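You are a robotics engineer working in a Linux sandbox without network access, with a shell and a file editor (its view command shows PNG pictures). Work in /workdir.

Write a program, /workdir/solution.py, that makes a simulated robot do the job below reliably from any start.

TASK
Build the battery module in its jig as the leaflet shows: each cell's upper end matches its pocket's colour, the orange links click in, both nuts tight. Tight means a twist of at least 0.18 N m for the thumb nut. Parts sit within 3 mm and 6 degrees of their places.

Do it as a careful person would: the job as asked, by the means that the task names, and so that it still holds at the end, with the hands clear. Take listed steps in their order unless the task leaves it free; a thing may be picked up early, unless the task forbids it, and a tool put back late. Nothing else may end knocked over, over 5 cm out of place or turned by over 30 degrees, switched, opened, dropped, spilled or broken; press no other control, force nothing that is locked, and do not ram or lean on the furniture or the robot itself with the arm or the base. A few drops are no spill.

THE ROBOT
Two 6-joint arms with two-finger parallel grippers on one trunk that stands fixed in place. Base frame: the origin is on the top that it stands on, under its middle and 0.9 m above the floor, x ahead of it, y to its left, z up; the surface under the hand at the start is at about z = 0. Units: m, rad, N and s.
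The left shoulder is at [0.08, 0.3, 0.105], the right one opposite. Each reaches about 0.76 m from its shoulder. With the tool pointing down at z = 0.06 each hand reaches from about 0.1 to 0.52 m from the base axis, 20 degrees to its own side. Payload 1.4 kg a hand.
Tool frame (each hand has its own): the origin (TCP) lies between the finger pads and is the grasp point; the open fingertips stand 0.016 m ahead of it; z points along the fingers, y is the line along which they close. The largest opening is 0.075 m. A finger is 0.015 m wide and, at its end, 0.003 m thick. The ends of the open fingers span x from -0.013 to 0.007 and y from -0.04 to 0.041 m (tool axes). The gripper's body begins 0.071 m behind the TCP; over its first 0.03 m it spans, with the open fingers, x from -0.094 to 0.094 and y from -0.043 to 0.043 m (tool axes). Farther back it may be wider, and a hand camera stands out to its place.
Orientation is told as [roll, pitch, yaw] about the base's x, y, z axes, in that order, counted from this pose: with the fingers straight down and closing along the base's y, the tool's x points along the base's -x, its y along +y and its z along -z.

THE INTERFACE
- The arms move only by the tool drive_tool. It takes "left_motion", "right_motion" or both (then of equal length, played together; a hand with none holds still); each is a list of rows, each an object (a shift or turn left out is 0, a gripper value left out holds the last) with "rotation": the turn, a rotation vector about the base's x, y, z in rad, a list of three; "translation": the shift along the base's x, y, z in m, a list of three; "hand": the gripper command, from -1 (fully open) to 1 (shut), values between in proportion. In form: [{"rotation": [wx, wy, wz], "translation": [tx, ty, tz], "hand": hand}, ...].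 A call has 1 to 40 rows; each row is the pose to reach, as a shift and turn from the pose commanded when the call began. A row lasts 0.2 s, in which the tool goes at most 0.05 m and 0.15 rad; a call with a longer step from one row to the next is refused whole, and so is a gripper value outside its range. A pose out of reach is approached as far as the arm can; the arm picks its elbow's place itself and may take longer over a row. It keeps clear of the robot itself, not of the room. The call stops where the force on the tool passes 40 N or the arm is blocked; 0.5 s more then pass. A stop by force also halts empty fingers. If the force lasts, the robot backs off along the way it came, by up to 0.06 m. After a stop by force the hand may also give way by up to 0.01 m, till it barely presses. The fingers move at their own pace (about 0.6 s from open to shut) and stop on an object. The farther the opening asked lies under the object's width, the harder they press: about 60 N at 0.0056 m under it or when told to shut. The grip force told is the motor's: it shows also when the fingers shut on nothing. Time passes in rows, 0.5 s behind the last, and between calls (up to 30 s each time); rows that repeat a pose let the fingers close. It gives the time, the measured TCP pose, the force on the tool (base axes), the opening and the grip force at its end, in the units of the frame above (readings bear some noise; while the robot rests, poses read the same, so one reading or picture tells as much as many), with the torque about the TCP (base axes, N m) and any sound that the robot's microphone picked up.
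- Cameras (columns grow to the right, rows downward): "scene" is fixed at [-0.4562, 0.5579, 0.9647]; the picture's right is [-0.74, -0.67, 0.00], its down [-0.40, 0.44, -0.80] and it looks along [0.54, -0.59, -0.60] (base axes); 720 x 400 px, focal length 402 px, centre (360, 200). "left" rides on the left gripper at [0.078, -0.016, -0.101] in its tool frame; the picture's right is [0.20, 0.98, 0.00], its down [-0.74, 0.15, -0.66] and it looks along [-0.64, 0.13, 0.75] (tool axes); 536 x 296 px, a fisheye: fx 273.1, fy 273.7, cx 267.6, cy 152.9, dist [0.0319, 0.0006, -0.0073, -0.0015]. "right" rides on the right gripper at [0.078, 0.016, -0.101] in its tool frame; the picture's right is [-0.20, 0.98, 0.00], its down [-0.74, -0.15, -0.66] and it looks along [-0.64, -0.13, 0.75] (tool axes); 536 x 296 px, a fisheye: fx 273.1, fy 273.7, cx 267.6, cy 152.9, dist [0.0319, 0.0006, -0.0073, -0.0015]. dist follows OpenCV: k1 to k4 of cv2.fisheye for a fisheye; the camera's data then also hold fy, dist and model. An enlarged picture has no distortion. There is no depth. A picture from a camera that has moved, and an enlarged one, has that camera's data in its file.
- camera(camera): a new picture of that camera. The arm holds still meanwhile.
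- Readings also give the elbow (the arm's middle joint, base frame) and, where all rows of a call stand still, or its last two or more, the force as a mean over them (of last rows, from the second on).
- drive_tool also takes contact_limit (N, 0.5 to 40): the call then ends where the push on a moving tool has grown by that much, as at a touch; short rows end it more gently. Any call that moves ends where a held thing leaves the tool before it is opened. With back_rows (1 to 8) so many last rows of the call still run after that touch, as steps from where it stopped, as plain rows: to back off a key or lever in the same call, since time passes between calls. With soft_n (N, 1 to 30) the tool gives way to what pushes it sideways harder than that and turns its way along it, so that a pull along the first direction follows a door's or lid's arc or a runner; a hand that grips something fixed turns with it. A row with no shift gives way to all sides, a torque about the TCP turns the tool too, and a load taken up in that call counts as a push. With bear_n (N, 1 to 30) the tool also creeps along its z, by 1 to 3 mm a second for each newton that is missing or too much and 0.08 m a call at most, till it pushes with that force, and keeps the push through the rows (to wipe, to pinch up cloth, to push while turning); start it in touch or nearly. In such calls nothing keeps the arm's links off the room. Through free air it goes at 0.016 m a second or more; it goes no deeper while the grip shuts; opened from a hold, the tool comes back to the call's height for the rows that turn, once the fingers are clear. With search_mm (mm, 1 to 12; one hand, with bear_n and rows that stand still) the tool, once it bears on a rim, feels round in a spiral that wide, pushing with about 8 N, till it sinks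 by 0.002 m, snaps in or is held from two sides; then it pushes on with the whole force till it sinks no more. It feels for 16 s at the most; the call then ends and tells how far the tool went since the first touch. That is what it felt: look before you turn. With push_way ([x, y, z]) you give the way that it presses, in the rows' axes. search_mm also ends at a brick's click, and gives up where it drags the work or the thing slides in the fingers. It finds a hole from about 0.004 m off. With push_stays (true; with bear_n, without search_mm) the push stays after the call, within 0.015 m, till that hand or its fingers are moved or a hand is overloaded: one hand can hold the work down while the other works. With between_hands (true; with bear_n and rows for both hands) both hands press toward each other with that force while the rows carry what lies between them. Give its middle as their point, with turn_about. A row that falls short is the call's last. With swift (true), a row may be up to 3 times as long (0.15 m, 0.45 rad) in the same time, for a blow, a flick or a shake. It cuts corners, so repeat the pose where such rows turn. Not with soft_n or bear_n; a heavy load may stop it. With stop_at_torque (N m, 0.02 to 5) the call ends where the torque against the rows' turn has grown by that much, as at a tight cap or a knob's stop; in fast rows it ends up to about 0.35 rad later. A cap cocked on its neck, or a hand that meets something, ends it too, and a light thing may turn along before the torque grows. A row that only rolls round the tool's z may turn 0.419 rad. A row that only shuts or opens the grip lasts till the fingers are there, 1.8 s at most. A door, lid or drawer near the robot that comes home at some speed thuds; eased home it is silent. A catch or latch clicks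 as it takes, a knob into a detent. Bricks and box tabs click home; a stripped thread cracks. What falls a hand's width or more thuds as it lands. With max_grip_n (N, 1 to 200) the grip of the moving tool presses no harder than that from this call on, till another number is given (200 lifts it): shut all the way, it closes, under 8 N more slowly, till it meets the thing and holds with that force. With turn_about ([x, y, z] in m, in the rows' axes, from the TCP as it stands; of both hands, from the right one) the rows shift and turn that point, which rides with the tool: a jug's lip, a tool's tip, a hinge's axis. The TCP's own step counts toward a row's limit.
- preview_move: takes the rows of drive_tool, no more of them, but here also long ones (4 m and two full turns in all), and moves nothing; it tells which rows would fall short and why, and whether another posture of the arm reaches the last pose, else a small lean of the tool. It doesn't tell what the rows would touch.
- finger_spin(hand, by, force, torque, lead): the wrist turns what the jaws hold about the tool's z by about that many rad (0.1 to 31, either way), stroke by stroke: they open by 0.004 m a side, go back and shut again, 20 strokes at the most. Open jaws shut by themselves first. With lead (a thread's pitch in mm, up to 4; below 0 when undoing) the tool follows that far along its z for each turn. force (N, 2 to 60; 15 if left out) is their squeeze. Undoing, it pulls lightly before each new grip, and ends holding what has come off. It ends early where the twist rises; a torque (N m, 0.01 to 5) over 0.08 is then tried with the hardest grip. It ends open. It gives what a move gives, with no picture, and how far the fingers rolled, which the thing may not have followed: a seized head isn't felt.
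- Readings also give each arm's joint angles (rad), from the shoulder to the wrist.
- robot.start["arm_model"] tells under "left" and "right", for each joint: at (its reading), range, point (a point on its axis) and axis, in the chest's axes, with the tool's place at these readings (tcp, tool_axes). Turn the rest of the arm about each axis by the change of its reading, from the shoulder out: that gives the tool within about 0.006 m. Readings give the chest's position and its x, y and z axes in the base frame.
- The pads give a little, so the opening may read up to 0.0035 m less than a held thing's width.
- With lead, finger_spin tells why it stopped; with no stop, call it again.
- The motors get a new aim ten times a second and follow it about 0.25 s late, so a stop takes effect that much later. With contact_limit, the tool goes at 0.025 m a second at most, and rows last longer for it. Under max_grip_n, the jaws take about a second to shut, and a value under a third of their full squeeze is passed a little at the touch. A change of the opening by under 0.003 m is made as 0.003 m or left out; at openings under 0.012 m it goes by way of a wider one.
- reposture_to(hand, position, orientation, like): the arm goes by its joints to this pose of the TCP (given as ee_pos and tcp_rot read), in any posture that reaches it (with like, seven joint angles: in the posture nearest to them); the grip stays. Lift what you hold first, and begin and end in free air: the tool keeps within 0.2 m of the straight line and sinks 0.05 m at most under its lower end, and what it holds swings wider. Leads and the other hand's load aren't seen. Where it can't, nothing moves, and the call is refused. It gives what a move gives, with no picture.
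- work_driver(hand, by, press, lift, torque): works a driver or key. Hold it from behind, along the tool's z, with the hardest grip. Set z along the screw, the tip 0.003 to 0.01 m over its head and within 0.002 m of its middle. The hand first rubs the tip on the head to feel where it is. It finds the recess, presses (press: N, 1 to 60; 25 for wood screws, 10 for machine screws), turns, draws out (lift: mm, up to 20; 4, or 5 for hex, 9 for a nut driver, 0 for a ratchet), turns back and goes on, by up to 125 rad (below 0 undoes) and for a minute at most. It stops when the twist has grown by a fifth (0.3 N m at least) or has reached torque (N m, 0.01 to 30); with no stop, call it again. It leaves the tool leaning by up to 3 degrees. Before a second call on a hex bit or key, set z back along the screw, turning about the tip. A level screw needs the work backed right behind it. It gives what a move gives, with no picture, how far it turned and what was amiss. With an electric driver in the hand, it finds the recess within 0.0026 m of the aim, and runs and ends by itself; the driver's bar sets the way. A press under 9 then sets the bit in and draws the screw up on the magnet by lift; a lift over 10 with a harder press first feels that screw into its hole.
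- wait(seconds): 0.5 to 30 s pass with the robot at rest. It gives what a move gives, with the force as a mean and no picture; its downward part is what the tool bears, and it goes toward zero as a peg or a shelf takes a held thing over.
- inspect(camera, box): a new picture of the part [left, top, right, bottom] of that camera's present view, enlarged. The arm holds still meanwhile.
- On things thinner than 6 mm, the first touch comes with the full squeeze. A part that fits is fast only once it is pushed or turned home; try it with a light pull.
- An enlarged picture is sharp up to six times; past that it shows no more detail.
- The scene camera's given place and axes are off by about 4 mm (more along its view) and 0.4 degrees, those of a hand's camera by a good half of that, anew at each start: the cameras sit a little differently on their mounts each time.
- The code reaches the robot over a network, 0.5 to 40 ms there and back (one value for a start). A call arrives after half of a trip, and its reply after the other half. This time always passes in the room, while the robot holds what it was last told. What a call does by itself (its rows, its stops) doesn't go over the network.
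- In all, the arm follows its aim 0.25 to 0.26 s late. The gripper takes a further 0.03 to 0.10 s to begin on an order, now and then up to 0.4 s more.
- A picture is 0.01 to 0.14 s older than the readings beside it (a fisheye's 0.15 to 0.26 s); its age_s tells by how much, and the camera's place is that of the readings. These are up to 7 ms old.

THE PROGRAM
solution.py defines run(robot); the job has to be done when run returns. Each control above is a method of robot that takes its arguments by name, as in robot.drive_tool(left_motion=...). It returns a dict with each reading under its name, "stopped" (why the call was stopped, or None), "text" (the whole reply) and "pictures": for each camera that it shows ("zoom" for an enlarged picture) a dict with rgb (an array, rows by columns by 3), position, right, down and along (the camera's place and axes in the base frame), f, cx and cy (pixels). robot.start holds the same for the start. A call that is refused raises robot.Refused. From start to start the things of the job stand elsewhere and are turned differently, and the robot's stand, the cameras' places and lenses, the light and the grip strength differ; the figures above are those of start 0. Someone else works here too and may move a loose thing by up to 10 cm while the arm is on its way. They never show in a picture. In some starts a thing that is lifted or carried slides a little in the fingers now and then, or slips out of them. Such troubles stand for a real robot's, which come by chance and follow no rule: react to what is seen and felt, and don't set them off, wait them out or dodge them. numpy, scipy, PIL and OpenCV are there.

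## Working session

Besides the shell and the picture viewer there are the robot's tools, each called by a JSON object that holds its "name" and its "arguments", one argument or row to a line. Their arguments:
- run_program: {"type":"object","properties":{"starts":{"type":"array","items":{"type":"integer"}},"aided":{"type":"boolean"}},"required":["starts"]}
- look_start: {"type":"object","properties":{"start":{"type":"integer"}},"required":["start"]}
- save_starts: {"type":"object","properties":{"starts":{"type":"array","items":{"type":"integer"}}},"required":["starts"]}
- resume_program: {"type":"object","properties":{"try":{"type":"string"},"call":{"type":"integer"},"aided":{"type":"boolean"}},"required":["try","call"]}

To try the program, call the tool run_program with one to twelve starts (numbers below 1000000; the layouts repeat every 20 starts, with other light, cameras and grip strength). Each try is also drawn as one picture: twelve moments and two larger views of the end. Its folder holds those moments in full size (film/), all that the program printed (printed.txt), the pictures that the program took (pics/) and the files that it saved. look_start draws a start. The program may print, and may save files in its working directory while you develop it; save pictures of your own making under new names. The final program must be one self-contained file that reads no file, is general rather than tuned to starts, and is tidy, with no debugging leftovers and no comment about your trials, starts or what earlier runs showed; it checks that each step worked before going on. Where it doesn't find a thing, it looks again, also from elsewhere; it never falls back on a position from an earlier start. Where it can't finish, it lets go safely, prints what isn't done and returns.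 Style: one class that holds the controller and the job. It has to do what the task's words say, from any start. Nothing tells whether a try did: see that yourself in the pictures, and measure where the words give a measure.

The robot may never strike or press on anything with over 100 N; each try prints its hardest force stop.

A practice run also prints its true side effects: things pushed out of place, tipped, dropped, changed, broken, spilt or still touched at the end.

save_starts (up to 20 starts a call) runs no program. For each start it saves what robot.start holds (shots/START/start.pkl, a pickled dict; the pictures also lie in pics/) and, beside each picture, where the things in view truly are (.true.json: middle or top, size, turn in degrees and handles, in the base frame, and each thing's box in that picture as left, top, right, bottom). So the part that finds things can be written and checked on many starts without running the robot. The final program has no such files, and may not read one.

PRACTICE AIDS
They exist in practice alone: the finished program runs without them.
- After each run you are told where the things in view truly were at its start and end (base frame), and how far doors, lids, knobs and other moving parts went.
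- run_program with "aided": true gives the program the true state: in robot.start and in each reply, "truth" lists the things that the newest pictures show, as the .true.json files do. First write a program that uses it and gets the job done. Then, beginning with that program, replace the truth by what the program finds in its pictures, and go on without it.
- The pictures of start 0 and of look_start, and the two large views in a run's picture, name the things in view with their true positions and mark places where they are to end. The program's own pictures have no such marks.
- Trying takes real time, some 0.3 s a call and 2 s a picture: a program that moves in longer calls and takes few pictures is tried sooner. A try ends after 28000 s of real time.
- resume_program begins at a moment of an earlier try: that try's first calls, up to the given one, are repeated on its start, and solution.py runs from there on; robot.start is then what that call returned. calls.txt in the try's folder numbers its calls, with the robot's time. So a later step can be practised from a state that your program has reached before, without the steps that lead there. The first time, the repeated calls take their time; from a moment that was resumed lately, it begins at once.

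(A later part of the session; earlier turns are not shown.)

View /tmp/m.png

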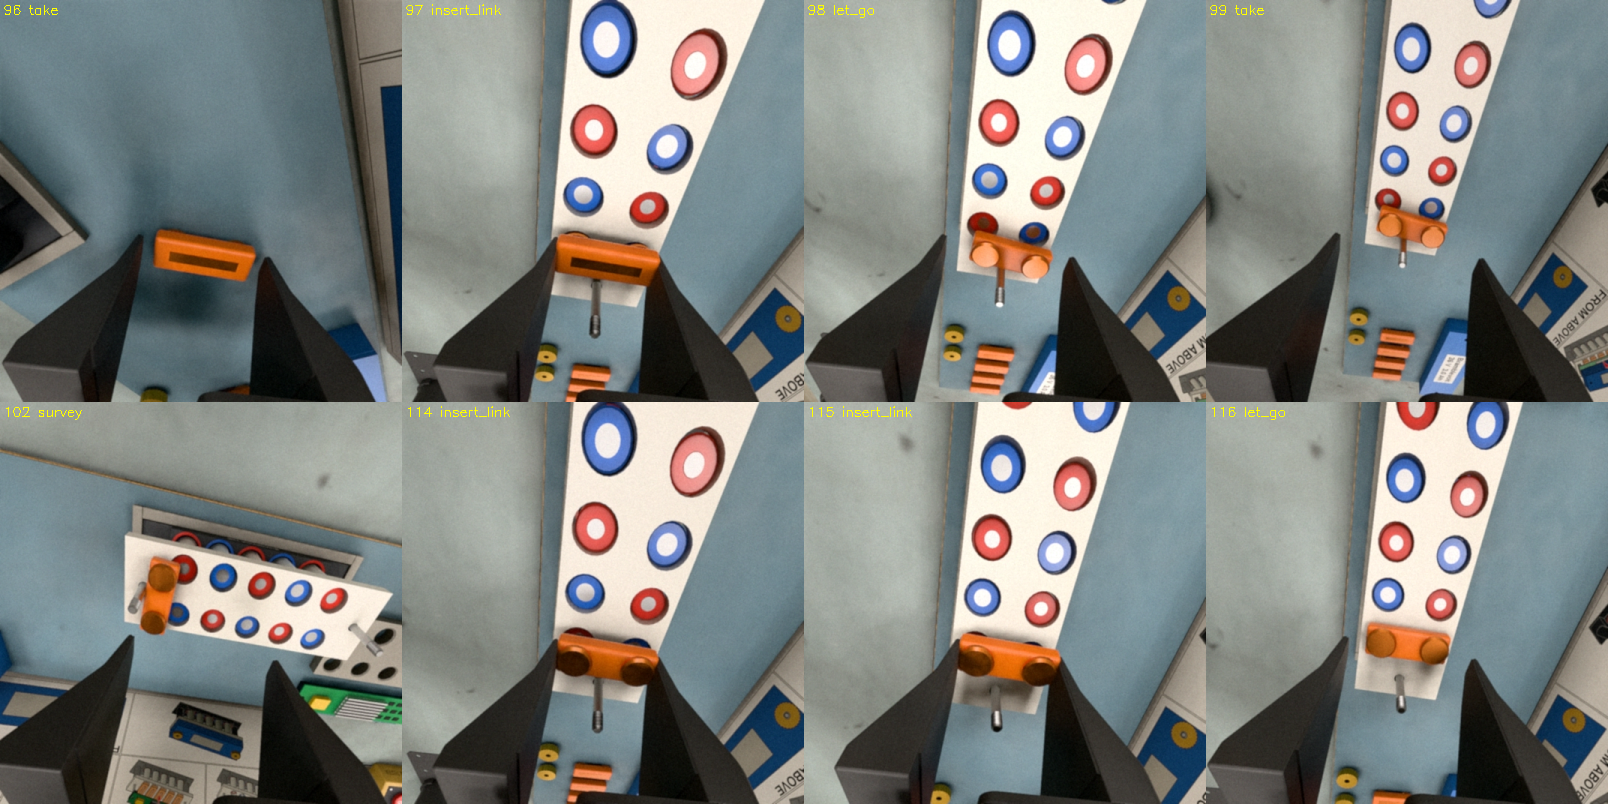

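```bash
cd /workdir/src; wc -l *.py; cat core.py
```

```text
   700 core.py
   254 ctl.py
   120 devtail.py
    39 drop.py
    37 h9.py
   777 job.py
     4 tail.py
    29 x1.py
    11 x10.py
     6 x11.py
    23 x12.py
     2 x2.py
    24 x3.py
     7 x4.py
     2 x5.py
    33 x6.py
    19 x7.py
    52 x8.py
     8 x9.py
  2147 total
"""Builds the battery module: cells, upper holder, links, protection board, lid and thumb nuts.

Lengths are in mm and angles in rad. Poses are 4 x 4 matrices. A part's frame lies in the middle of
its underside. A hand's frame lies at its TCP, with z toward the wrist and x away from its camera.
"""

import colorsys
import contextlib
import itertools
from types import SimpleNamespace

import cv2
import numpy as np
from scipy.optimize import least_squares, lsq_linear
from scipy.signal import detrend
from scipy.spatial.transform import Rotation

HANDS = ("left", "right")
JOINTS = [0, 1, 3, 4, 5, 6]
STRAIGHTEST_ELBOW, WRIST_SAG = 0.85, 0.08
DEG = np.pi / 180

# A finger's cross-sections: height, front edge, and the inner and outer face beyond half the opening.
FINGER = np.array([[-15.5, 4.3, 0.0, 2.65], [-8.6, 10.8, 0.0, 4.0], [-0.6, 18.0, 0.1, 5.45],
                   [9.4, 27.2, 0.7, 7.1], [19.4, 36.3, 1.35, 10.7], [34.4, 49.9, 2.3, 17.1],
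                   [49.4, 63.4, 3.15, 23.4], [70.0, 82.0, 3.15, 27.0]])
FINGER_BACK = -6.2
FINGER_TIP = 15.5
WIDEST = 75.0
GRIP_FORCE, RUNNING_GRIP, TIGHTENING_GRIP = 30, 25, 58
TIGHT = 0.25

MAT, RACK_TOP = 12.0, 27.0
TRAVEL = 168.0
LEVELS = (MAT, 0, 28, 45, 65, 86, 105)
WIDE_BOX = [100, 0, 436, 170]

# The module, in the frame of its base. Even pockets are red, odd ones blue.
POCKETS = np.array([[(i // 5 - 0.5) * 33, (i % 5 - 2) * 28] for i in range(10)])
STUDS = np.array([[0.0, -82.0], [0.0, 82.0]])
CELL, CAP = 65.0, 8.8
POCKET_FLOOR, POCKET_RIM, POST_TOP, STUD_TOP = 5.0, 19.0, 62.0, 113.0
LINK_SEAT, HOLDER_TOP, LID_TOP, THREAD_TOP = 72.0, 74.0, 100.5, 106.0

# The room behind the jig that the hands keep out of, since the leaflet stands there.
LEAFLET = np.array([[168 + 0.27 * z, y, z] for z in range(0, 271, 18) for y in range(-320, 121, 20)])

# Rounds of stands for looking over one hand's side of the bench: x, y, and the inward yaw in quarter turns.
STANDS = [[(270, 330, 0), (360, 330, 1), (340, 130, 1)], [(260, 40, 0), (280, 200, 0), (330, 260, 0.5)],
          [(140, 20, 1), (170, 140, 1), (215, 150, 0), (210, 290, 1), (210, 430, 0.6), (300, 440, 0.5), (370, 230, 1),
           (340, 40, 0.7), (280, 250, 1)]]

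# Offsets (x, y, yaw) that are tried in turn where a part does not go in at once.
SEARCH = [(0, 0, 0)] * 2 + [(x * reach, y * reach, yaw * reach * DEG) for reach in (1, 1.8) for x, y, yaw in (
    (0, 1, 0), (0, -1, 0), (1, 0, 0), (-1, 0, 0), (0, 0, 0.5), (0, 0, -0.5), (0.7, 0.7, 0), (-0.7, -0.7, 0),
    (0.7, -0.7, 0), (-0.7, 0.7, 0))]

# Weights of red, green and blue that make a colour stand out. Under ANY, every change of colour counts.
BRIGHT = np.array([1, 1, 1]) / 3
RED = np.array([1, -0.5, -0.5])
BLUE = np.array([-0.7, -0.3, 1])
GREEN = np.array([-0.5, 1, -0.5])
ORANGE = np.array([1, 0, -1.0])
LIT_ORANGE = np.array([1, 0, -0.65])
YELLOW = np.array([0.5, 0.5, -1])
ANY = np.zeros(3)

# How far a fit may leave its guess: along the room's axes and about them.
FREE = (20, 20, 20, 6 * DEG, 6 * DEG, 6 * DEG)
LYING = (10, 10, 1.5, 0.3 * DEG, 0.3 * DEG, 6 * DEG)
FALLEN = (8, 8, 8, 5 * DEG, 5 * DEG, 5 * DEG)


def pose(xyz=(0, 0, 0), yaw=0.0, roll=0.0, pitch=0.0):
    result = np.eye(4)
    result[:3, :3] = Rotation.from_euler("xyz", [roll, pitch, yaw]).as_matrix()
    result[:len(xyz), 3] = xyz
    return result


def from_twist(twist):
    result = np.eye(4)
    result[:3, :3], result[:3, 3] = cv2.Rodrigues(np.array(twist[3:], float))[0], twist[:3]
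    return result


def to_twist(frame):
    return np.r_[frame[:3, 3], Rotation.from_matrix(frame[:3, :3]).as_rotvec()]


def inverse(frame):
    return np.linalg.inv(frame)


def apply(frame, points):
    return np.asarray(points, float) @ frame[:3, :3].T + frame[:3, 3]


def gap(start, end):
    """Shift and turn, along the room's axes, that lead from one pose to another."""
    return np.r_[end[:3, 3] - start[:3, 3], Rotation.from_matrix(end[:3, :3] @ start[:3, :3].T).as_rotvec()]


def shifted(frame, change):
    """The pose after a shift and turn along the room's axes."""
    result = from_twist(np.r_[change, np.zeros(6 - len(change))])
    result[:3, :3] = result[:3, :3] @ frame[:3, :3]
    result[:3, 3] += frame[:3, 3]
    return result


def raised(frame, height):
    return shifted(frame, [0, 0, height])


def at_height(frame, z):
    return raised(frame, z - frame[2, 3])


def yaw_of(frame):
    return np.arctan2(frame[1, 0], frame[0, 0])


def roll_of(frame):
    return np.arctan2(frame[2, 1], frame[2, 2])


def attitude(frame):
    """The roll in whole quarter turns at which a part at this pose would come to rest."""
    return round(roll_of(frame) / (np.pi / 2)) % 4 * np.pi / 2


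def lean_of(frame):
    return np.arccos(np.clip(frame[2, 2], -1, 1))


def upright(frame):
    return pose(frame[:3, 3], yaw_of(frame))


def levelled(frame):
    """The pose set upright if it nearly is."""
    return upright(frame) if lean_of(frame) < 6 * DEG else frame


def between(start, end, stride, home_yaw):
    """Poses along the straight way from start to end, both included, that never face away from the home yaw."""
    a, b = (np.r_[frame[:3, 3], Rotation.from_matrix((pose(yaw=-home_yaw) @ frame)[:3, :3]).as_euler("xyz")]
            for frame in (start, end))
    count = int(max(np.linalg.norm(b[:3] - a[:3]) / stride, np.linalg.norm(b[3:] - a[3:]) / 0.12)) + 2
    return [pose([x, y, z], yaw + home_yaw, roll, pitch) for x, y, z, roll, pitch, yaw in np.linspace(a, b, count)]


def distance(a, b):
    """Distance between two poses as seen from above."""
    return np.linalg.norm(a[:2, 3] - b[:2, 3])


# A part's look is a table of points on its edges. Each row holds the point, the edge's direction,
# the direction across it, and the colour weights under which the picture gets darker that way.

def line_edge(start, end, across, colour, count=8):
    start, end = np.array(start, float), np.array(end, float)
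    along = (end - start) / np.linalg.norm(end - start)
    points = start + (np.arange(count)[:, None] + 0.5) / count * (end - start)
    return np.c_[points, np.tile(np.r_[along, across, colour], (count, 1))]


def round_edge(xy, z, radius, colour, count=16):
    angles = np.arange(count) * 2 * np.pi / count
    out = np.c_[np.cos(angles), np.sin(angles), np.zeros(count)]
    return np.c_[np.r_[xy, z] + radius * out, np.cross([0, 0, 1], out), out, np.tile(colour, (count, 1))]


def oblong_edge(half_x, half_y, z, colour, counts=(16, 30)):
    return np.vstack([line_edge([-half_x, s * half_y, z], [half_x, s * half_y, z], [0, s, 0], colour, counts[0])
                      for s in (-1, 1)]
                     + [line_edge([s * half_x, -half_y, z], [s * half_x, half_y, z], [s, 0, 0], colour, counts[1])
                        for s in (-1, 1)])


def facing(edges, eye):
    """Which of these edge points have their outer side toward the eye."""
    return ((eye - edges[:, :3]) * edges[:, 6:9]).sum(1) > 0


def outline(top, bottom, eye):
    """The outline that the edges of a straight body's two ends give it, from any side."""
    rows = []
    for edges, up in ((top, 1), (bottom, -1)):
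        edges = edges[facing(edges, eye) != (up * (eye[2] - edges[:, 2]) > 0)]
        edges[:, 8] = up
        rows.append(edges)
    return np.vstack(rows)


def rod_edge(xy, low, high, radius, eye, colour, count=8):
    """The two sides of an upright cylinder as seen from the eye."""
    sight = eye[:2] - xy
    turn = np.arccos(min(1, radius / np.linalg.norm(sight)))
    sides = []
    for angle in np.arctan2(sight[1], sight[0]) + np.array([-turn, turn]):
        out = np.array([np.cos(angle), np.sin(angle), 0])
        sides.append(line_edge(np.r_[xy, low] + radius * out, np.r_[xy, high] + radius * out, out, colour, count))
    return np.vstack(sides)


def rod_points(xy, low, high, radius):
    return np.vstack([round_edge(xy, z, radius, BRIGHT, 12)[:, :3] for z in (low, high)])


def finger_look(eye):
    edges = []
    for side in (-1, 1):
        front = np.c_[FINGER[:, 1], side * (WIDEST / 2 + FINGER[:, 2]), FINGER[:, 0]]
        back = np.c_[np.full(len(FINGER), FINGER_BACK), side * (WIDEST / 2 + FINGER[:, 3]), FINGER[:, 0]]
        for i in range(6):
            edges += [line_edge(front[i], front[i + 1], [0, -side, 0], -BRIGHT, 5),
                      line_edge(back[i], back[i + 1], [0, side, 0], -BRIGHT, 5)]
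        edges.append(line_edge(back[0] - [0, side * 1.4, 0], back[0] - [0, side * 0.5, 0], [0, 0, -1], -BRIGHT, 4))
    return np.vstack(edges)


def base_look(eye):
    edges = []
    for i, pocket in enumerate(POCKETS):
        colour = (RED, BLUE)[i % 2]
        edges += [round_edge(pocket, POCKET_RIM, 13.2, colour), round_edge(pocket, POCKET_RIM, 11.1, -colour)]
    edges += [rod_edge(stud, 28, 58, 9, eye, -BRIGHT) for stud in STUDS]
    return np.vstack(edges)


def cell_look(upper, lower=None):
    """A cell's upper cap or, if the other cap's colour is given too, the whole cell."""
    def look(eye):
        edges = [] if lower is None else [rod_edge([0, 0], 10, CELL - 10, 9, eye, ANY)]
        for colour, end, up in [(upper, CELL, 1)] + [(lower, 0, -1)] * (lower is not None):
            rim, collar = (round_edge([0, 0], end - up * depth, 8.9, colour, 32) for depth in (0.5, CAP))
            end_shows = up * (eye[2] - end) > 0
            rim, collar = rim[facing(rim, eye) != end_shows], collar[facing(collar, eye)]
            rim[:, 8], collar[:, 6:9] = up, [0, 0, -up]
            edges += [rim, collar]
            if up * (eye[2] - end) > 0.3 * np.linalg.norm(eye):
                edges.append(round_edge([0, 0], end, 3.9 if colour is RED else 4.6, -colour))
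        return np.vstack(edges)
    return look


def holder_look(eye):
    return np.vstack([oblong_edge(30, 95, 12, BRIGHT)] + [round_edge(xy, 12, 9.8, -BRIGHT) for xy in POCKETS]
                     + [round_edge(xy, 12, 3.4, -BRIGHT, 12) for xy in STUDS])


def link_look(eye):
    """The metal strip on top may shine or look dark, and the body may show against another link in the shade."""
    body = outline(*(oblong_edge(25.9, 9.3, z, LIT_ORANGE, (20, 10)) for z in (11.8, 3.9)), eye)
    if eye[2] > 0.3 * np.linalg.norm(eye):
        return np.vstack([oblong_edge(18, 3, 13, ANY, (8, 2)), body])
    contacts = np.vstack([round_edge([x, 0], 0, 7.6, ANY) for x in (-16.5, 16.5)])
    return np.vstack([contacts[facing(contacts, eye) | (eye[2] < 0)], body])


def board_look(eye):
    return np.vstack([oblong_edge(22, 88, 13, GREEN)] + [round_edge(xy, 13, 3.4, -GREEN) for xy in STUDS])


def lid_look(eye):
    return np.vstack([outline(oblong_edge(30, 95, 26.5, BLUE), oblong_edge(30, 95, 0, BLUE), eye),
                      oblong_edge(17.2, 42, 26.5, BRIGHT, (8, 14))] + [round_edge(xy, 26.5, 3.4, -BRIGHT) for xy in STUDS])


def nut_look(eye):
    above = eye[2] / np.linalg.norm(eye)
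    top, bottom = (round_edge([0, 0], z, 12.6, YELLOW, 36) for z in (13, 4.2))
    edges = [top if above > 0.9 else outline(top, bottom, eye)]
    if abs(above) > 0.3:
        edges.append(round_edge([0, 0], 13 * (above > 0), 3.25, ANY, 32 if above > 0 else 16))
    if abs(above) < 0.6:
        edges.append(rod_edge([0, 0], 4.2, 13, 12.6, eye, YELLOW, 4))
    if above < 0.3:
        collar = round_edge([0, 0], 0, 6, ANY, 24)
        edges.append(collar[facing(collar, eye) | (above < 0)])
    return np.vstack(edges)


def kind(name, look, colour, hues, size, face, span, grip, sure=0.68, whole_look=None):
    """A kind of part.

    Its coloured face lies at height face. It is span wide where the TCP takes it, at height grip.
    A picture shows it if more than the share sure of its edge points agree.
    """
    return SimpleNamespace(name=name, look=look, whole_look=whole_look or look, colour=colour, hues=hues, sure=sure,
                           size=np.array(size), round=size[0] == size[1], face=face, span=span, opening=span + 14, grip=grip)


RED_CELL = kind("red cell", cell_look(RED), RED, (-25, 14), (18, 18, CELL), 63, 18, 61, whole_look=cell_look(RED, BLUE))
BLUE_CELL = kind("blue cell", cell_look(BLUE), BLUE, (190, 245), (18, 18, CELL), 63, 18, 61, whole_look=cell_look(BLUE, RED))
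HOLDER = kind("upper holder", holder_look, BRIGHT, None, (60, 190, 12), 12, 60, 18)
LINK = kind("link", link_look, ORANGE, (11, 40), (52, 19, 13), 9, 52, 20.5, sure=0.6)
BOARD = kind("protection board", board_look, GREEN, (100, 180), (44, 176, 22), 13, 34, 30.5, sure=0.6)
LID = kind("lid", lid_look, BLUE, (190, 245), (60, 190, 26.5), 20, 60, 20)
NUT = kind("thumb nut", nut_look, YELLOW, (31, 68), (26, 26, 13), 10, 25, 19)
SLEEVE = kind("cell sleeve", None, BRIGHT, None, (15, 15, CELL - 2 * CAP), 30, 18, 0)
KIT = [(RED_CELL, 5), (BLUE_CELL, 5), (HOLDER, 1), (LINK, 5), (BOARD, 1), (LID, 1), (NUT, 2)]
KINDS = [kind for kind, _ in KIT]
CELLS, PLATES = [RED_CELL, BLUE_CELL], [HOLDER, BOARD, LID]


def rim_of(kind, placed):
    """Points round a part's top and bottom."""
    half_x, half_y, height = kind.size * [0.5, 0.5, 1]
    return apply(placed, np.vstack([(round_edge([0, 0], z, half_x, BRIGHT) if kind.round else
                                     oblong_edge(half_x, half_y, z, BRIGHT))[:, :3] for z in (height, 0)]))


def slab(half_x, half_y, z):
    """Points all over a level oblong."""
    sides = [np.linspace(-half, half, int(half / 2) + 2) for half in (half_x, half_y)]
    return np.stack(np.meshgrid(*sides, z), axis=-1).reshape(-1, 3)


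def body_of(kind, placed):
    """Points on all of a part that a hand may meet."""
    _, half_y, height = kind.size * [0.5, 0.5, 1]
    if kind.round:
        return apply(placed, np.vstack([round_edge([0, 0], z, half_y, BRIGHT)[:, :3] for z in np.linspace(0, height, 7)]))
    return apply(placed, np.vstack([slab(kind.span / 2, half_y, height), oblong_edge(*kind.size[:2] / 2, kind.face, BRIGHT)[:, :3],
                                    oblong_edge(*kind.size[:2] / 2, 0, BRIGHT)[:, :3]]))


def middle_of(kind, placed):
    return apply(placed, [0, 0, kind.size[2] / 2])


def apart(kind, a, b):
    """How far the middles of parts at these two poses are apart."""
    return np.linalg.norm(middle_of(kind, a) - middle_of(kind, b))


def underside(kind, placed):
    return rim_of(kind, placed)[:, 2].min()


def resting(kind, roll):
    """The pose of a part that rests over the origin, rolled over by this angle."""
    rolled = pose(roll=roll) @ pose([0, 0, -kind.size[2] / 2])
    return raised(rolled, -underside(kind, rolled))


def laid(kind, placed):
    """The pose in which a part that is about at this one would rest on the mat."""
    return pose([*middle_of(kind, placed)[:2], MAT], yaw_of(placed)) @ resting(kind, attitude(placed))


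def on_mat(kind, placed):
< truncated lines 377-468 >
...oint in sight: the point, the picture's edge nearby, its normal, and if there is one."""
    edges = edges[in_sight(view, project(view, apply(placed, edges[:, :3])))]
    if len(edges) == 0:
        return edges[:, :3], np.zeros((0, 2)), np.zeros((0, 2)), np.zeros(0, bool)
    at, along, across = (project(view, apply(placed, edges[:, :3] + 0.1 * step))
                         for step in (0, edges[:, 3:6], edges[:, 6:9]))
    normal = (along - at)[:, ::-1] * [1, -1]
    normal *= (np.sign((normal * (across - at)).sum(1)) / (np.linalg.norm(normal, axis=1) + 1e-9))[:, None]
    steps = np.arange(-window - 1, window + 1.01, 0.5)
    grid = (at[:, None] + steps[:, None] * normal[:, None]).astype(np.float32)
    colours = cv2.remap(view.rgb, grid[..., 0], grid[..., 1], cv2.INTER_LINEAR, borderMode=cv2.BORDER_REPLICATE)
    change, weights = colours[:, :-2] - colours[:, 2:], edges[:, None, 9:]
    drop = np.where(weights.any(2), (change * weights).sum(2), np.linalg.norm(change, axis=2))
    crests = (drop[:, 1:-1] >= drop[:, :-2]) & (drop[:, 1:-1] >= drop[:, 2:])
    best = np.argmax(crests * drop[:, 1:-1] * (1 - 0.3 * (steps[2:-2] / window) ** 2), axis=1) + 1
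    before, peak, after = (drop[np.arange(len(best)), best + i] for i in (-1, 0, 1))
    offset = steps[best + 1] + np.clip((before - after) / np.minimum(before - 2 * peak + after, -1e-6) / 4, -0.5, 0.5)
    distinct = peak > np.clip(colours.mean((1, 2)) / 25, 1.5, 4)
    return edges[:, :3], at + offset[:, None] * normal, normal, distinct & (peak >= before) & (peak >= after)


def fit(view, look, guess, freedom, windows=(10, 6, 3, 2)):
    """Lays a look on the picture. Gives its pose, how many points agree, and their share of those in sight and of all."""
    axes = np.kron(np.eye(2), guess[:3, :3])
    placed, prior = guess, axes.T @ np.diag(1 / np.square(freedom)) @ axes
    for window in windows:
        edges = look(apply(inverse(placed), view.camera[:3, 3]))
        points, found, normal, good = match_edges(view, edges, placed, window)
        if good.sum() < 6:
            return SimpleNamespace(pose=guess, count=0, share=0.0, whole=0.0)
        points, found, normal = points[good], found[good], normal[good]
        for _ in range(4):
            relative = view.inward @ placed
            seen = apply(relative, points)
            miss = ((project(view, apply(placed, points)) - found) * normal).sum(1)
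            slope = np.c_[normal, -(normal * seen[:, :2]).sum(1) / seen[:, 2]] * view.focal / seen[:, 2:]
            slope = slope @ relative[:3, :3]
            jacobian = np.c_[slope, np.cross(points, slope)]
            weighted = jacobian.T / (1 + (6 * miss / window) ** 2)
            pull = weighted @ miss + prior @ to_twist(inverse(guess) @ placed)
            placed = placed @ from_twist(-np.linalg.solve(weighted @ jacobian + prior, pull))
    count = int((np.abs(miss) < 1.2).sum())
    return SimpleNamespace(pose=placed, count=count, share=count / len(good), whole=count / len(edges))


def blobs(view, colour):
    """Outlines of the patches of a colour, at several thresholds."""
    total = view.rgb.sum(2)
    if colour is BRIGHT:
        strength, thresholds = total / np.median(total[view.hidden == 0]), (1.9, 1.65, 1.45, 1.3, 1.15)
    else:
        strength, thresholds = view.rgb @ colour.astype(np.float32) / (total + 30), (0.26, 0.19, 0.14, 0.1, 0.065, 0.04)
    for threshold in thresholds:
        mask = ((strength > threshold) & (view.hidden == 0)).astype(np.uint8)
        for contour in cv2.findContours(mask, cv2.RETR_LIST, cv2.CHAIN_APPROX_NONE)[0]:
            if cv2.contourArea(contour, oriented=True) < -40:
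                yield contour[:, 0]


def patches(view, colour, z):
    """The patches of a colour, laid on the level plane at height z."""
    return [on_level(view, blob, z).astype(np.float32) for blob in blobs(view, colour)]


def round_patches(view, colour, z, smallest, largest):
    """The middles of the round patches of a colour whose radius lies in this range."""
    middles = []
    for patch in patches(view, colour, z):
        middle, radius = cv2.minEnclosingCircle(patch)
        if (smallest < radius < largest and cv2.contourArea(cv2.convexHull(patch)) > 0.65 * np.pi * radius ** 2
                and all(np.hypot(*np.subtract(middle, other)) > radius for other in middles)):
            middles.append(middle)
    return middles


def find_base(view, near=None):
    """The module base, told by the chequer of its pocket rims, or None. Near a known pose seven rims will do."""
    red, blue = (round_patches(view, colour, MAT + POCKET_RIM, 10.5, 17) for colour in (RED, BLUE))
    rims, pattern = np.array([complex(*middle) for middle in red + blue]), POCKETS @ [1, 1j]
    wrong_colour = 99 * (np.arange(10)[:, None] % 2 != (np.arange(len(rims)) >= len(red)))
    best = []
    for a, b in np.argwhere(np.abs(np.abs(rims[:, None] - rims) - 28) < 4.5):
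        for pocket in (0, 1, 2, 3, 5, 6, 7, 8):
            turn = (rims[b] - rims[a]) / 28j
            middle = rims[a] - pattern[pocket] * turn
            placed = pose([middle.real, middle.imag, MAT], np.angle(turn))
            miss = np.abs((middle + pattern * turn)[:, None] - rims) + wrong_colour
            pairs = [(i, j) for i, j in enumerate(miss.argmin(1)) if miss[i, j] < 7]
            if len(pairs) > len(best) and (near is None or distance(near, placed) < 40 and abs(gap(near, placed)[5]) < 0.5):
                best, guess = pairs, placed
    if len(best) < (9 if near is None else 7):
        return None
    pockets, seen = np.array(best).T
    points = np.c_[POCKETS[pockets], np.full(len(best), POCKET_RIM)]
    pixels = project(view, np.c_[rims[seen].real, rims[seen].imag, np.full(len(best), MAT + POCKET_RIM)])
    twist = least_squares(lambda x: np.r_[(project(view, apply(guess @ from_twist(x), points)) - pixels).ravel(),
                                          x / FREE], np.zeros(6), x_scale=FREE).x
    found = fit(view, base_look, guess @ from_twist(twist), FREE, (8, 5, 3, 2))
    return found.pose if found.share > 0.55 else None


def guesses_on(view, kind, level, roll=0.0):
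    """Poses in which a part that rests on this level, rolled over so far, would make a patch of the picture."""
    rest, guesses = resting(kind, roll), []
    size = np.ptp(rim_of(kind, rest), axis=0)
    face = level + kind.face * size[2] / kind.size[2]
    if abs(size[0] - size[1]) < 1:
        return [pose([*xy, level]) @ rest
                for xy in round_patches(view, kind.colour, face, 0.425 * size[0], 0.6 * size[0] + 3)]
    wanted = np.sort(size[:2])
    for patch in patches(view, kind.colour, face):
        middle, sides, angle = cv2.minAreaRect(patch)
        guess = pose([*middle, level], (angle + 90 * ((sides[0] > sides[1]) != (size[0] > size[1]))) * DEG) @ rest
        if ((np.sort(sides) > 0.9 * wanted - 2).all() and (np.sort(sides) < 1.08 * wanted + 1.2 * size[2]).all()
                and all(distance(guess, other) > 4 for other in guesses)):
            guesses.append(guess)
    return guesses


def guesses_by_sides(view, kind):
    """Poses in which a plate on the mat would give a patch a long straight side, even if that patch runs into another."""
    guesses, (width, length, _) = [], kind.size
    for patch in patches(view, kind.colour, MAT + kind.face):
        corners = cv2.approxPolyDP(patch, 2.5, True)[:, 0] @ [1, 1j]
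        corners = corners if cv2.contourArea(patch, oriented=True) > 0 else corners[::-1]
        for start, end in zip(corners, np.roll(corners, -1)):
            if 0.45 * length < abs(end - start) < 1.15 * length:
                along = (end - start) / abs(end - start)
                for middle in (start + along * complex(length, width) / 2, end + along * complex(-length, width) / 2):
                    guess = pose([middle.real, middle.imag, MAT], np.angle(along) + np.pi / 2)
                    if all(distance(guess, other) > 4 for other in guesses):
                        guesses.append(guess)
    return guesses


def places_by_size(view, colour, radius):
    """Where the patches of a colour would be if they were round things of this radius."""
    places = []
    for blob in blobs(view, colour):
        rays = np.c_[(blob - view.centre) / view.focal, np.ones(len(blob))]
        rays /= np.linalg.norm(rays, axis=1, keepdims=True)
        middle = (rays.min(0) + rays.max(0)) / 2
        place = apply(view.camera, middle * radius / np.linalg.norm(rays - middle, axis=1).max())
        if (-40 < place[2] < 130 and distance(pose(place), view.camera) < 250
                and all(np.linalg.norm(place - other) > 6 for other in places)):
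            places.append(place)
    return places


def fallen_cells(view, kind):
    """Poses in which a lying or leaning cell would make a pale patch of the picture, or a red and a blue one."""
    eye = view.camera[:3, 3]
    guesses = [guess @ pose([0, 0, -CAP]) for level in LEVELS[:5] for roll in (-np.pi / 2, np.pi / 2)
               for guess in guesses_on(view, SLEEVE, level, roll)]
    caps = [places_by_size(view, colour, 9.8) for colour in (kind.colour, BLUE if kind is RED_CELL else RED)]
    for pair in itertools.product(*caps):
        sight = (pair - eye) / (eye - pair)[:, 2:]
        flat = eye + sight * (CELL - CAP) / max(np.linalg.norm(sight[0] - sight[1]), 1e-3)
        for upper, lower in (pair, flat):
            x, y, z = upper - lower
            if abs(np.linalg.norm([x, y, z]) - (CELL - CAP)) < 14 and np.abs((upper - pair[0], lower - pair[1])).max() < 45:
                guesses.append(pose((upper + lower) / 2, np.arctan2(x, -y), np.arctan2(np.hypot(x, y), z)) @ pose([0, 0, -CELL / 2]))
    sleeves = [colours_at(view, apply(guess, np.outer(np.linspace(15, 50, 8), [0, 0, 1]))) for guess in guesses]
    pale = 0.9 * np.median(view.rgb[view.hidden == 0].min(1))
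    return [guess for guess, colours in zip(guesses, sleeves) if (colours.min(1) > pale).sum() > 4]


def find_parts(view, kind, anywhere=False):
    """The poses of the parts of a kind that stand on the mat or, if so asked, lie anywhere and anyhow."""
    trials = [(guess, LYING, 0) for guess in guesses_on(view, kind, MAT)]
    if kind in PLATES:
        trials += [(guess, LYING, 0.78) for guess in guesses_by_sides(view, kind)]
    if anywhere and kind in CELLS:
        trials += [(guess, LYING, 0.87) for level in (0, MAT + POCKET_FLOOR, 29) for guess in guesses_on(view, kind, level)]
        trials += [(guess, FALLEN, 0.78) for guess in fallen_cells(view, kind)]
    elif anywhere and kind is NUT:
        turns = [(0, 0), (0, np.pi)] + list(itertools.product(np.arange(8) * np.pi / 4, (np.pi / 2, 2.3)))
        trials += [(pose(place, yaw, roll) @ pose([0, 0, -8]), FALLEN, 0.72)
                   for place in places_by_size(view, YELLOW, 13.3) for yaw, roll in turns]
    elif anywhere:
        rolls = np.array([0, 1, 2, 3] if kind is LINK else [0]) * np.pi / 2
        trials += [(guess, FALLEN, 0.8 if roll else 0.66)
                   for roll in rolls for level in LEVELS for guess in guesses_on(view, kind, level, roll)]
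    ranked, found = [], []
    for guess, freedom, least in trials:
        result = fit(view, look_of(kind, guess), guess, freedom, (14, 9, 5, 3, 2))
        if (result.share > kind.sure and result.whole > least and result.count > 24 and coloured(view, kind, result.pose)
                and (abs(result.pose[2, 3] - guess[2, 3]) < 7 or freedom is FALLEN and underside(kind, result.pose) > -8)):
            if not (anywhere and kind is NUT) or hole_agrees(view, result.pose):
                ranked.append((result.share - 0.1 * (least > 0), result.pose))
    for _, placed in sorted(ranked, key=lambda option: -option[0]):
        if not any(coincide(view, kind, placed, other) for other in found):
            found.append(placed)
    return [oriented(view, kind, flattened(view, placed) if anywhere and kind is LINK else placed) for placed in found]


def flattened(view, placed):
    """The pose of a link that seems to lie nearly flat, set flat on the mat if the picture agrees with that too."""
    if lean_of(placed) < 11 * DEG and abs(placed[2, 3] - MAT) < 10:
        flat = fit(view, LINK.look, laid(LINK, placed), LYING, (14, 9, 5, 3, 2))
        return flat.pose if flat.share > 0.72 else placed
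    return placed


def coincide(view, kind, a, b):
    """Whether parts at these two poses would show their colour at the same spot of the picture."""
    seen = apply(view.inward, [apply(placed, pinch_point(kind)) for placed in (a, b)])
    return np.linalg.norm(seen[0] - seen[1] * seen[0, 2] / seen[1, 2]) < 10


def colours_at(view, points):
    """The colours at those of these points that are in sight."""
    pixels = project(view, points)
    column, row = np.round(pixels[in_sight(view, pixels)]).astype(int).T
    return view.rgb[row, column]


def coloured(view, kind, placed):
    """Whether a part at this pose shows its colour, near the edge of its face."""
    half_x, half_y = kind.size[:2] / 2 - 2.2
    top = max(kind.face, kind.size[2] * (kind is not BOARD))
    points = round_edge([0, 0], top, half_x, RED) if kind.round else oblong_edge(half_x, half_y, top, RED)
    colours = colours_at(view, apply(placed, points[:, :3]))
    if len(colours) < 6:
        return False
    hue, saturation, _ = colorsys.rgb_to_hsv(*np.median(colours, axis=0))
    if kind.hues is None:
        return saturation < 0.28
    return saturation > 0.22 and kind.hues[0] < (360 * hue + 60) % 360 - 60 < kind.hues[1]


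def hole_agrees(view, placed):
    """Whether the hole of a nut at this pose either shows dark or faces away from the camera."""
    eye = apply(inverse(placed), view.camera[:3, 3])
    hole, ring = (colours_at(view, apply(placed, round_edge([0, 0], 13 * (eye[2] > 0), radius, RED)[:, :3]))[:, 0]
                  for radius in (1.5, 4.7))
    return abs(eye[2]) < 0.3 * np.linalg.norm(eye) or min(len(hole), len(ring)) > 8 and hole.mean() < 0.75 * ring.mean()


def shows_collar(view, placed):
    """Whether the upper face of a nut that lies flat has a collar round its hole, rather than being smooth."""
    rings = [round_edge([0, 0], 13 * (placed[2, 2] > 0), radius, RED, 240)[:, :3] for radius in np.linspace(4.5, 9, 10)]
    pixels = project(view, apply(placed, rings)).astype(np.float32)
    sectors = cv2.remap(view.rgb, pixels, None, cv2.INTER_LINEAR)[..., :2].reshape(len(rings), 12, -1).mean(2)
    return np.median(detrend(sectors, axis=0).std(0) / (sectors.mean(0) + 20)) > 0.018


def oriented(view, kind, placed):
    """Of a part's two like poses the one with its x ahead, or with a positive roll, or with the connector toward -y."""
    flip = roll_of(placed) < 0 if attitude(placed) else np.cos(yaw_of(placed)) < 0
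    if kind is BOARD:
        ends = [(colours_at(view, apply(placed, round_edge([0, y], 19, 4, RED)[:, :3])) @ ORANGE).sum() for y in (-62, 62)]
        flip = ends[1] > ends[0]
    return placed @ pose(yaw=np.pi * flip)
```

```bash
cd /workdir/src; sed -n 375,470p core.py
```

```text
    lying_cell = kind in CELLS and roll > 0
    points = [pinch_point(kind)] + [[0, 0, z] for z in (42, 32, 22, 12) if lying_cell]
    points += [pinch_point(kind) + [0, y, 0] for y in (-75, -50, -25, 25, 50, 75) if kind in (HOLDER, LID)]
    spins = np.arange(0, 180, 180 if kind in PLATES or roll not in (0, np.pi) else 22.5 if kind.round else 90) * DEG
    leans = np.array([0] if kind in PLATES else [0, -15, 15, -30, 30] + [-39, 39] * (kind is NUT)) * DEG
    holds = [pose(yaw=spin) @ hold_at(kind, roll, point, lean, turn)
             for spin, point, lean, turn in itertools.product(spins, points, leans, (-np.pi / 2, np.pi / 2))]
    return holds + [pose([0, 0, CELL / 2], lean, -roll) @ pose([0, 0, FINGER_TIP - 5], turn)
                    for lean, turn in itertools.product(leans, (0, np.pi)) if lying_cell]


def tipping(kind, roll):
    """The leaning hold for rolling a part a quarter turn toward upright, and the roll at which it is let go."""
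    lean, short = np.array((35, 3) if kind in CELLS else (33, 16) if kind is LINK else (40, 7)) * DEG
    return hold_at(kind, roll, pinch_point(kind), lean, -np.pi / 2), roll - np.pi / 2 + short


def span_of(kind, hold):
    """How wide a part is between the fingers in this hold."""
    return (kind.span, kind.span if kind.round else kind.size[1], kind.size[2])[np.abs(hold[:3, 1]).argmax()]


def room_for(points, kind, placed, hold):
    """The least gap between these points and a hand that takes a stray part with this hold."""
    return clearance(points, placed @ hold, span_of(kind, hold), span_of(kind, hold) + 9)


def clearance(points, frame, span, opening):
    """The least gap between these points and a hand that comes down open to this pose and shuts on a span."""
    x, y, z = apply(inverse(frame), points).T
    front, outer = (np.interp(z, FINGER[:, 0], FINGER[:, column]) for column in (1, 3))
    body = z > 64
    off_x = np.maximum(np.where(body, -110, FINGER_BACK) - x, x - np.where(body, 94, front))
    off_y = np.maximum(np.where(body, -99, span / 2) - np.abs(y), np.abs(y) - np.maximum(43 * body, opening / 2 + outer))
    return np.max([off_x, off_y, -FINGER_TIP - z, z - 130], axis=0).min()


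def look_of(kind, placed):
    """Of a cell that stands only the upper cap is sure to show."""
    return kind.look if lean_of(placed) < 25 * DEG else kind.whole_look


def project(view, points):
    seen = apply(view.inward, points)
    return seen[..., :2] / np.maximum(seen[..., 2:], 1) * view.focal + view.centre


def on_level(view, pixels, z):
    """Where the rays through these pixels meet the level plane at height z."""
    pixels = np.asarray(pixels, float)
    rays = np.c_[(pixels - view.centre) / view.focal, np.ones(len(pixels))] @ view.camera[:3, :3].T
    eye = view.camera[:3, 3]
    return (eye + rays * ((z - eye[2]) / np.minimum(rays[:, 2:], -1e-3)))[:, :2]


def without(view, *bodies):
    """The view with the outline of each body (a cloud of points) counted as hidden."""
    hidden = view.hidden.copy()
    for points in bodies:
        hull = cv2.convexHull(np.clip(project(view, points), -9000, 9000).astype(np.int32))
        cv2.fillConvexPoly(hidden, hull, 1)
        cv2.polylines(hidden, [hull], True, 1, 5)
    return SimpleNamespace(**{**vars(view), "hidden": hidden})


def in_sight(view, pixels):
    size = np.array(view.hidden.shape[::-1])
    column, row = np.clip(np.round(pixels), 0, size - 1).astype(int).T
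    return (pixels > 2).all(1) & (pixels < size - 3).all(1) & (view.hidden[row, column] == 0)


def match_edges(view, edges, placed, window):
    """For each edge point in sight: the point, the picture's edge nearby, its normal, and if there is one."""
    edges = edges[in_sight(view, project(view, apply(placed, edges[:, :3])))]
    if len(edges) == 0:
        return edges[:, :3], np.zeros((0, 2)), np.zeros((0, 2)), np.zeros(0, bool)
    at, along, across = (project(view, apply(placed, edges[:, :3] + 0.1 * step))
                         for step in (0, edges[:, 3:6], edges[:, 6:9]))
    normal = (along - at)[:, ::-1] * [1, -1]
    normal *= (np.sign((normal * (across - at)).sum(1)) / (np.linalg.norm(normal, axis=1) + 1e-9))[:, None]
    steps = np.arange(-window - 1, window + 1.01, 0.5)
    grid = (at[:, None] + steps[:, None] * normal[:, None]).astype(np.float32)
    colours = cv2.remap(view.rgb, grid[..., 0], grid[..., 1], cv2.INTER_LINEAR, borderMode=cv2.BORDER_REPLICATE)
    change, weights = colours[:, :-2] - colours[:, 2:], edges[:, None, 9:]
    drop = np.where(weights.any(2), (change * weights).sum(2), np.linalg.norm(change, axis=2))
    crests = (drop[:, 1:-1] >= drop[:, :-2]) & (drop[:, 1:-1] >= drop[:, 2:])
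    best = np.argmax(crests * drop[:, 1:-1] * (1 - 0.3 * (steps[2:-2] / window) ** 2), axis=1) + 1
    before, peak, after = (drop[np.arange(len(best)), best + i] for i in (-1, 0, 1))
    offset = steps[best + 1] + np.clip((before - after) / np.minimum(before - 2 * peak + after, -1e-6) / 4, -0.5, 0.5)
    distinct = peak > np.clip(colours.mean((1, 2)) / 25, 1.5, 4)
    return edges[:, :3], at + offset[:, None] * normal, normal, distinct & (peak >= before) & (peak >= after)


def fit(view, look, guess, freedom, windows=(10, 6, 3, 2)):
    """Lays a look on the picture. Gives its pose, how many points agree, and their share of those in sight and of all."""
    axes = np.kron(np.eye(2), guess[:3, :3])
```

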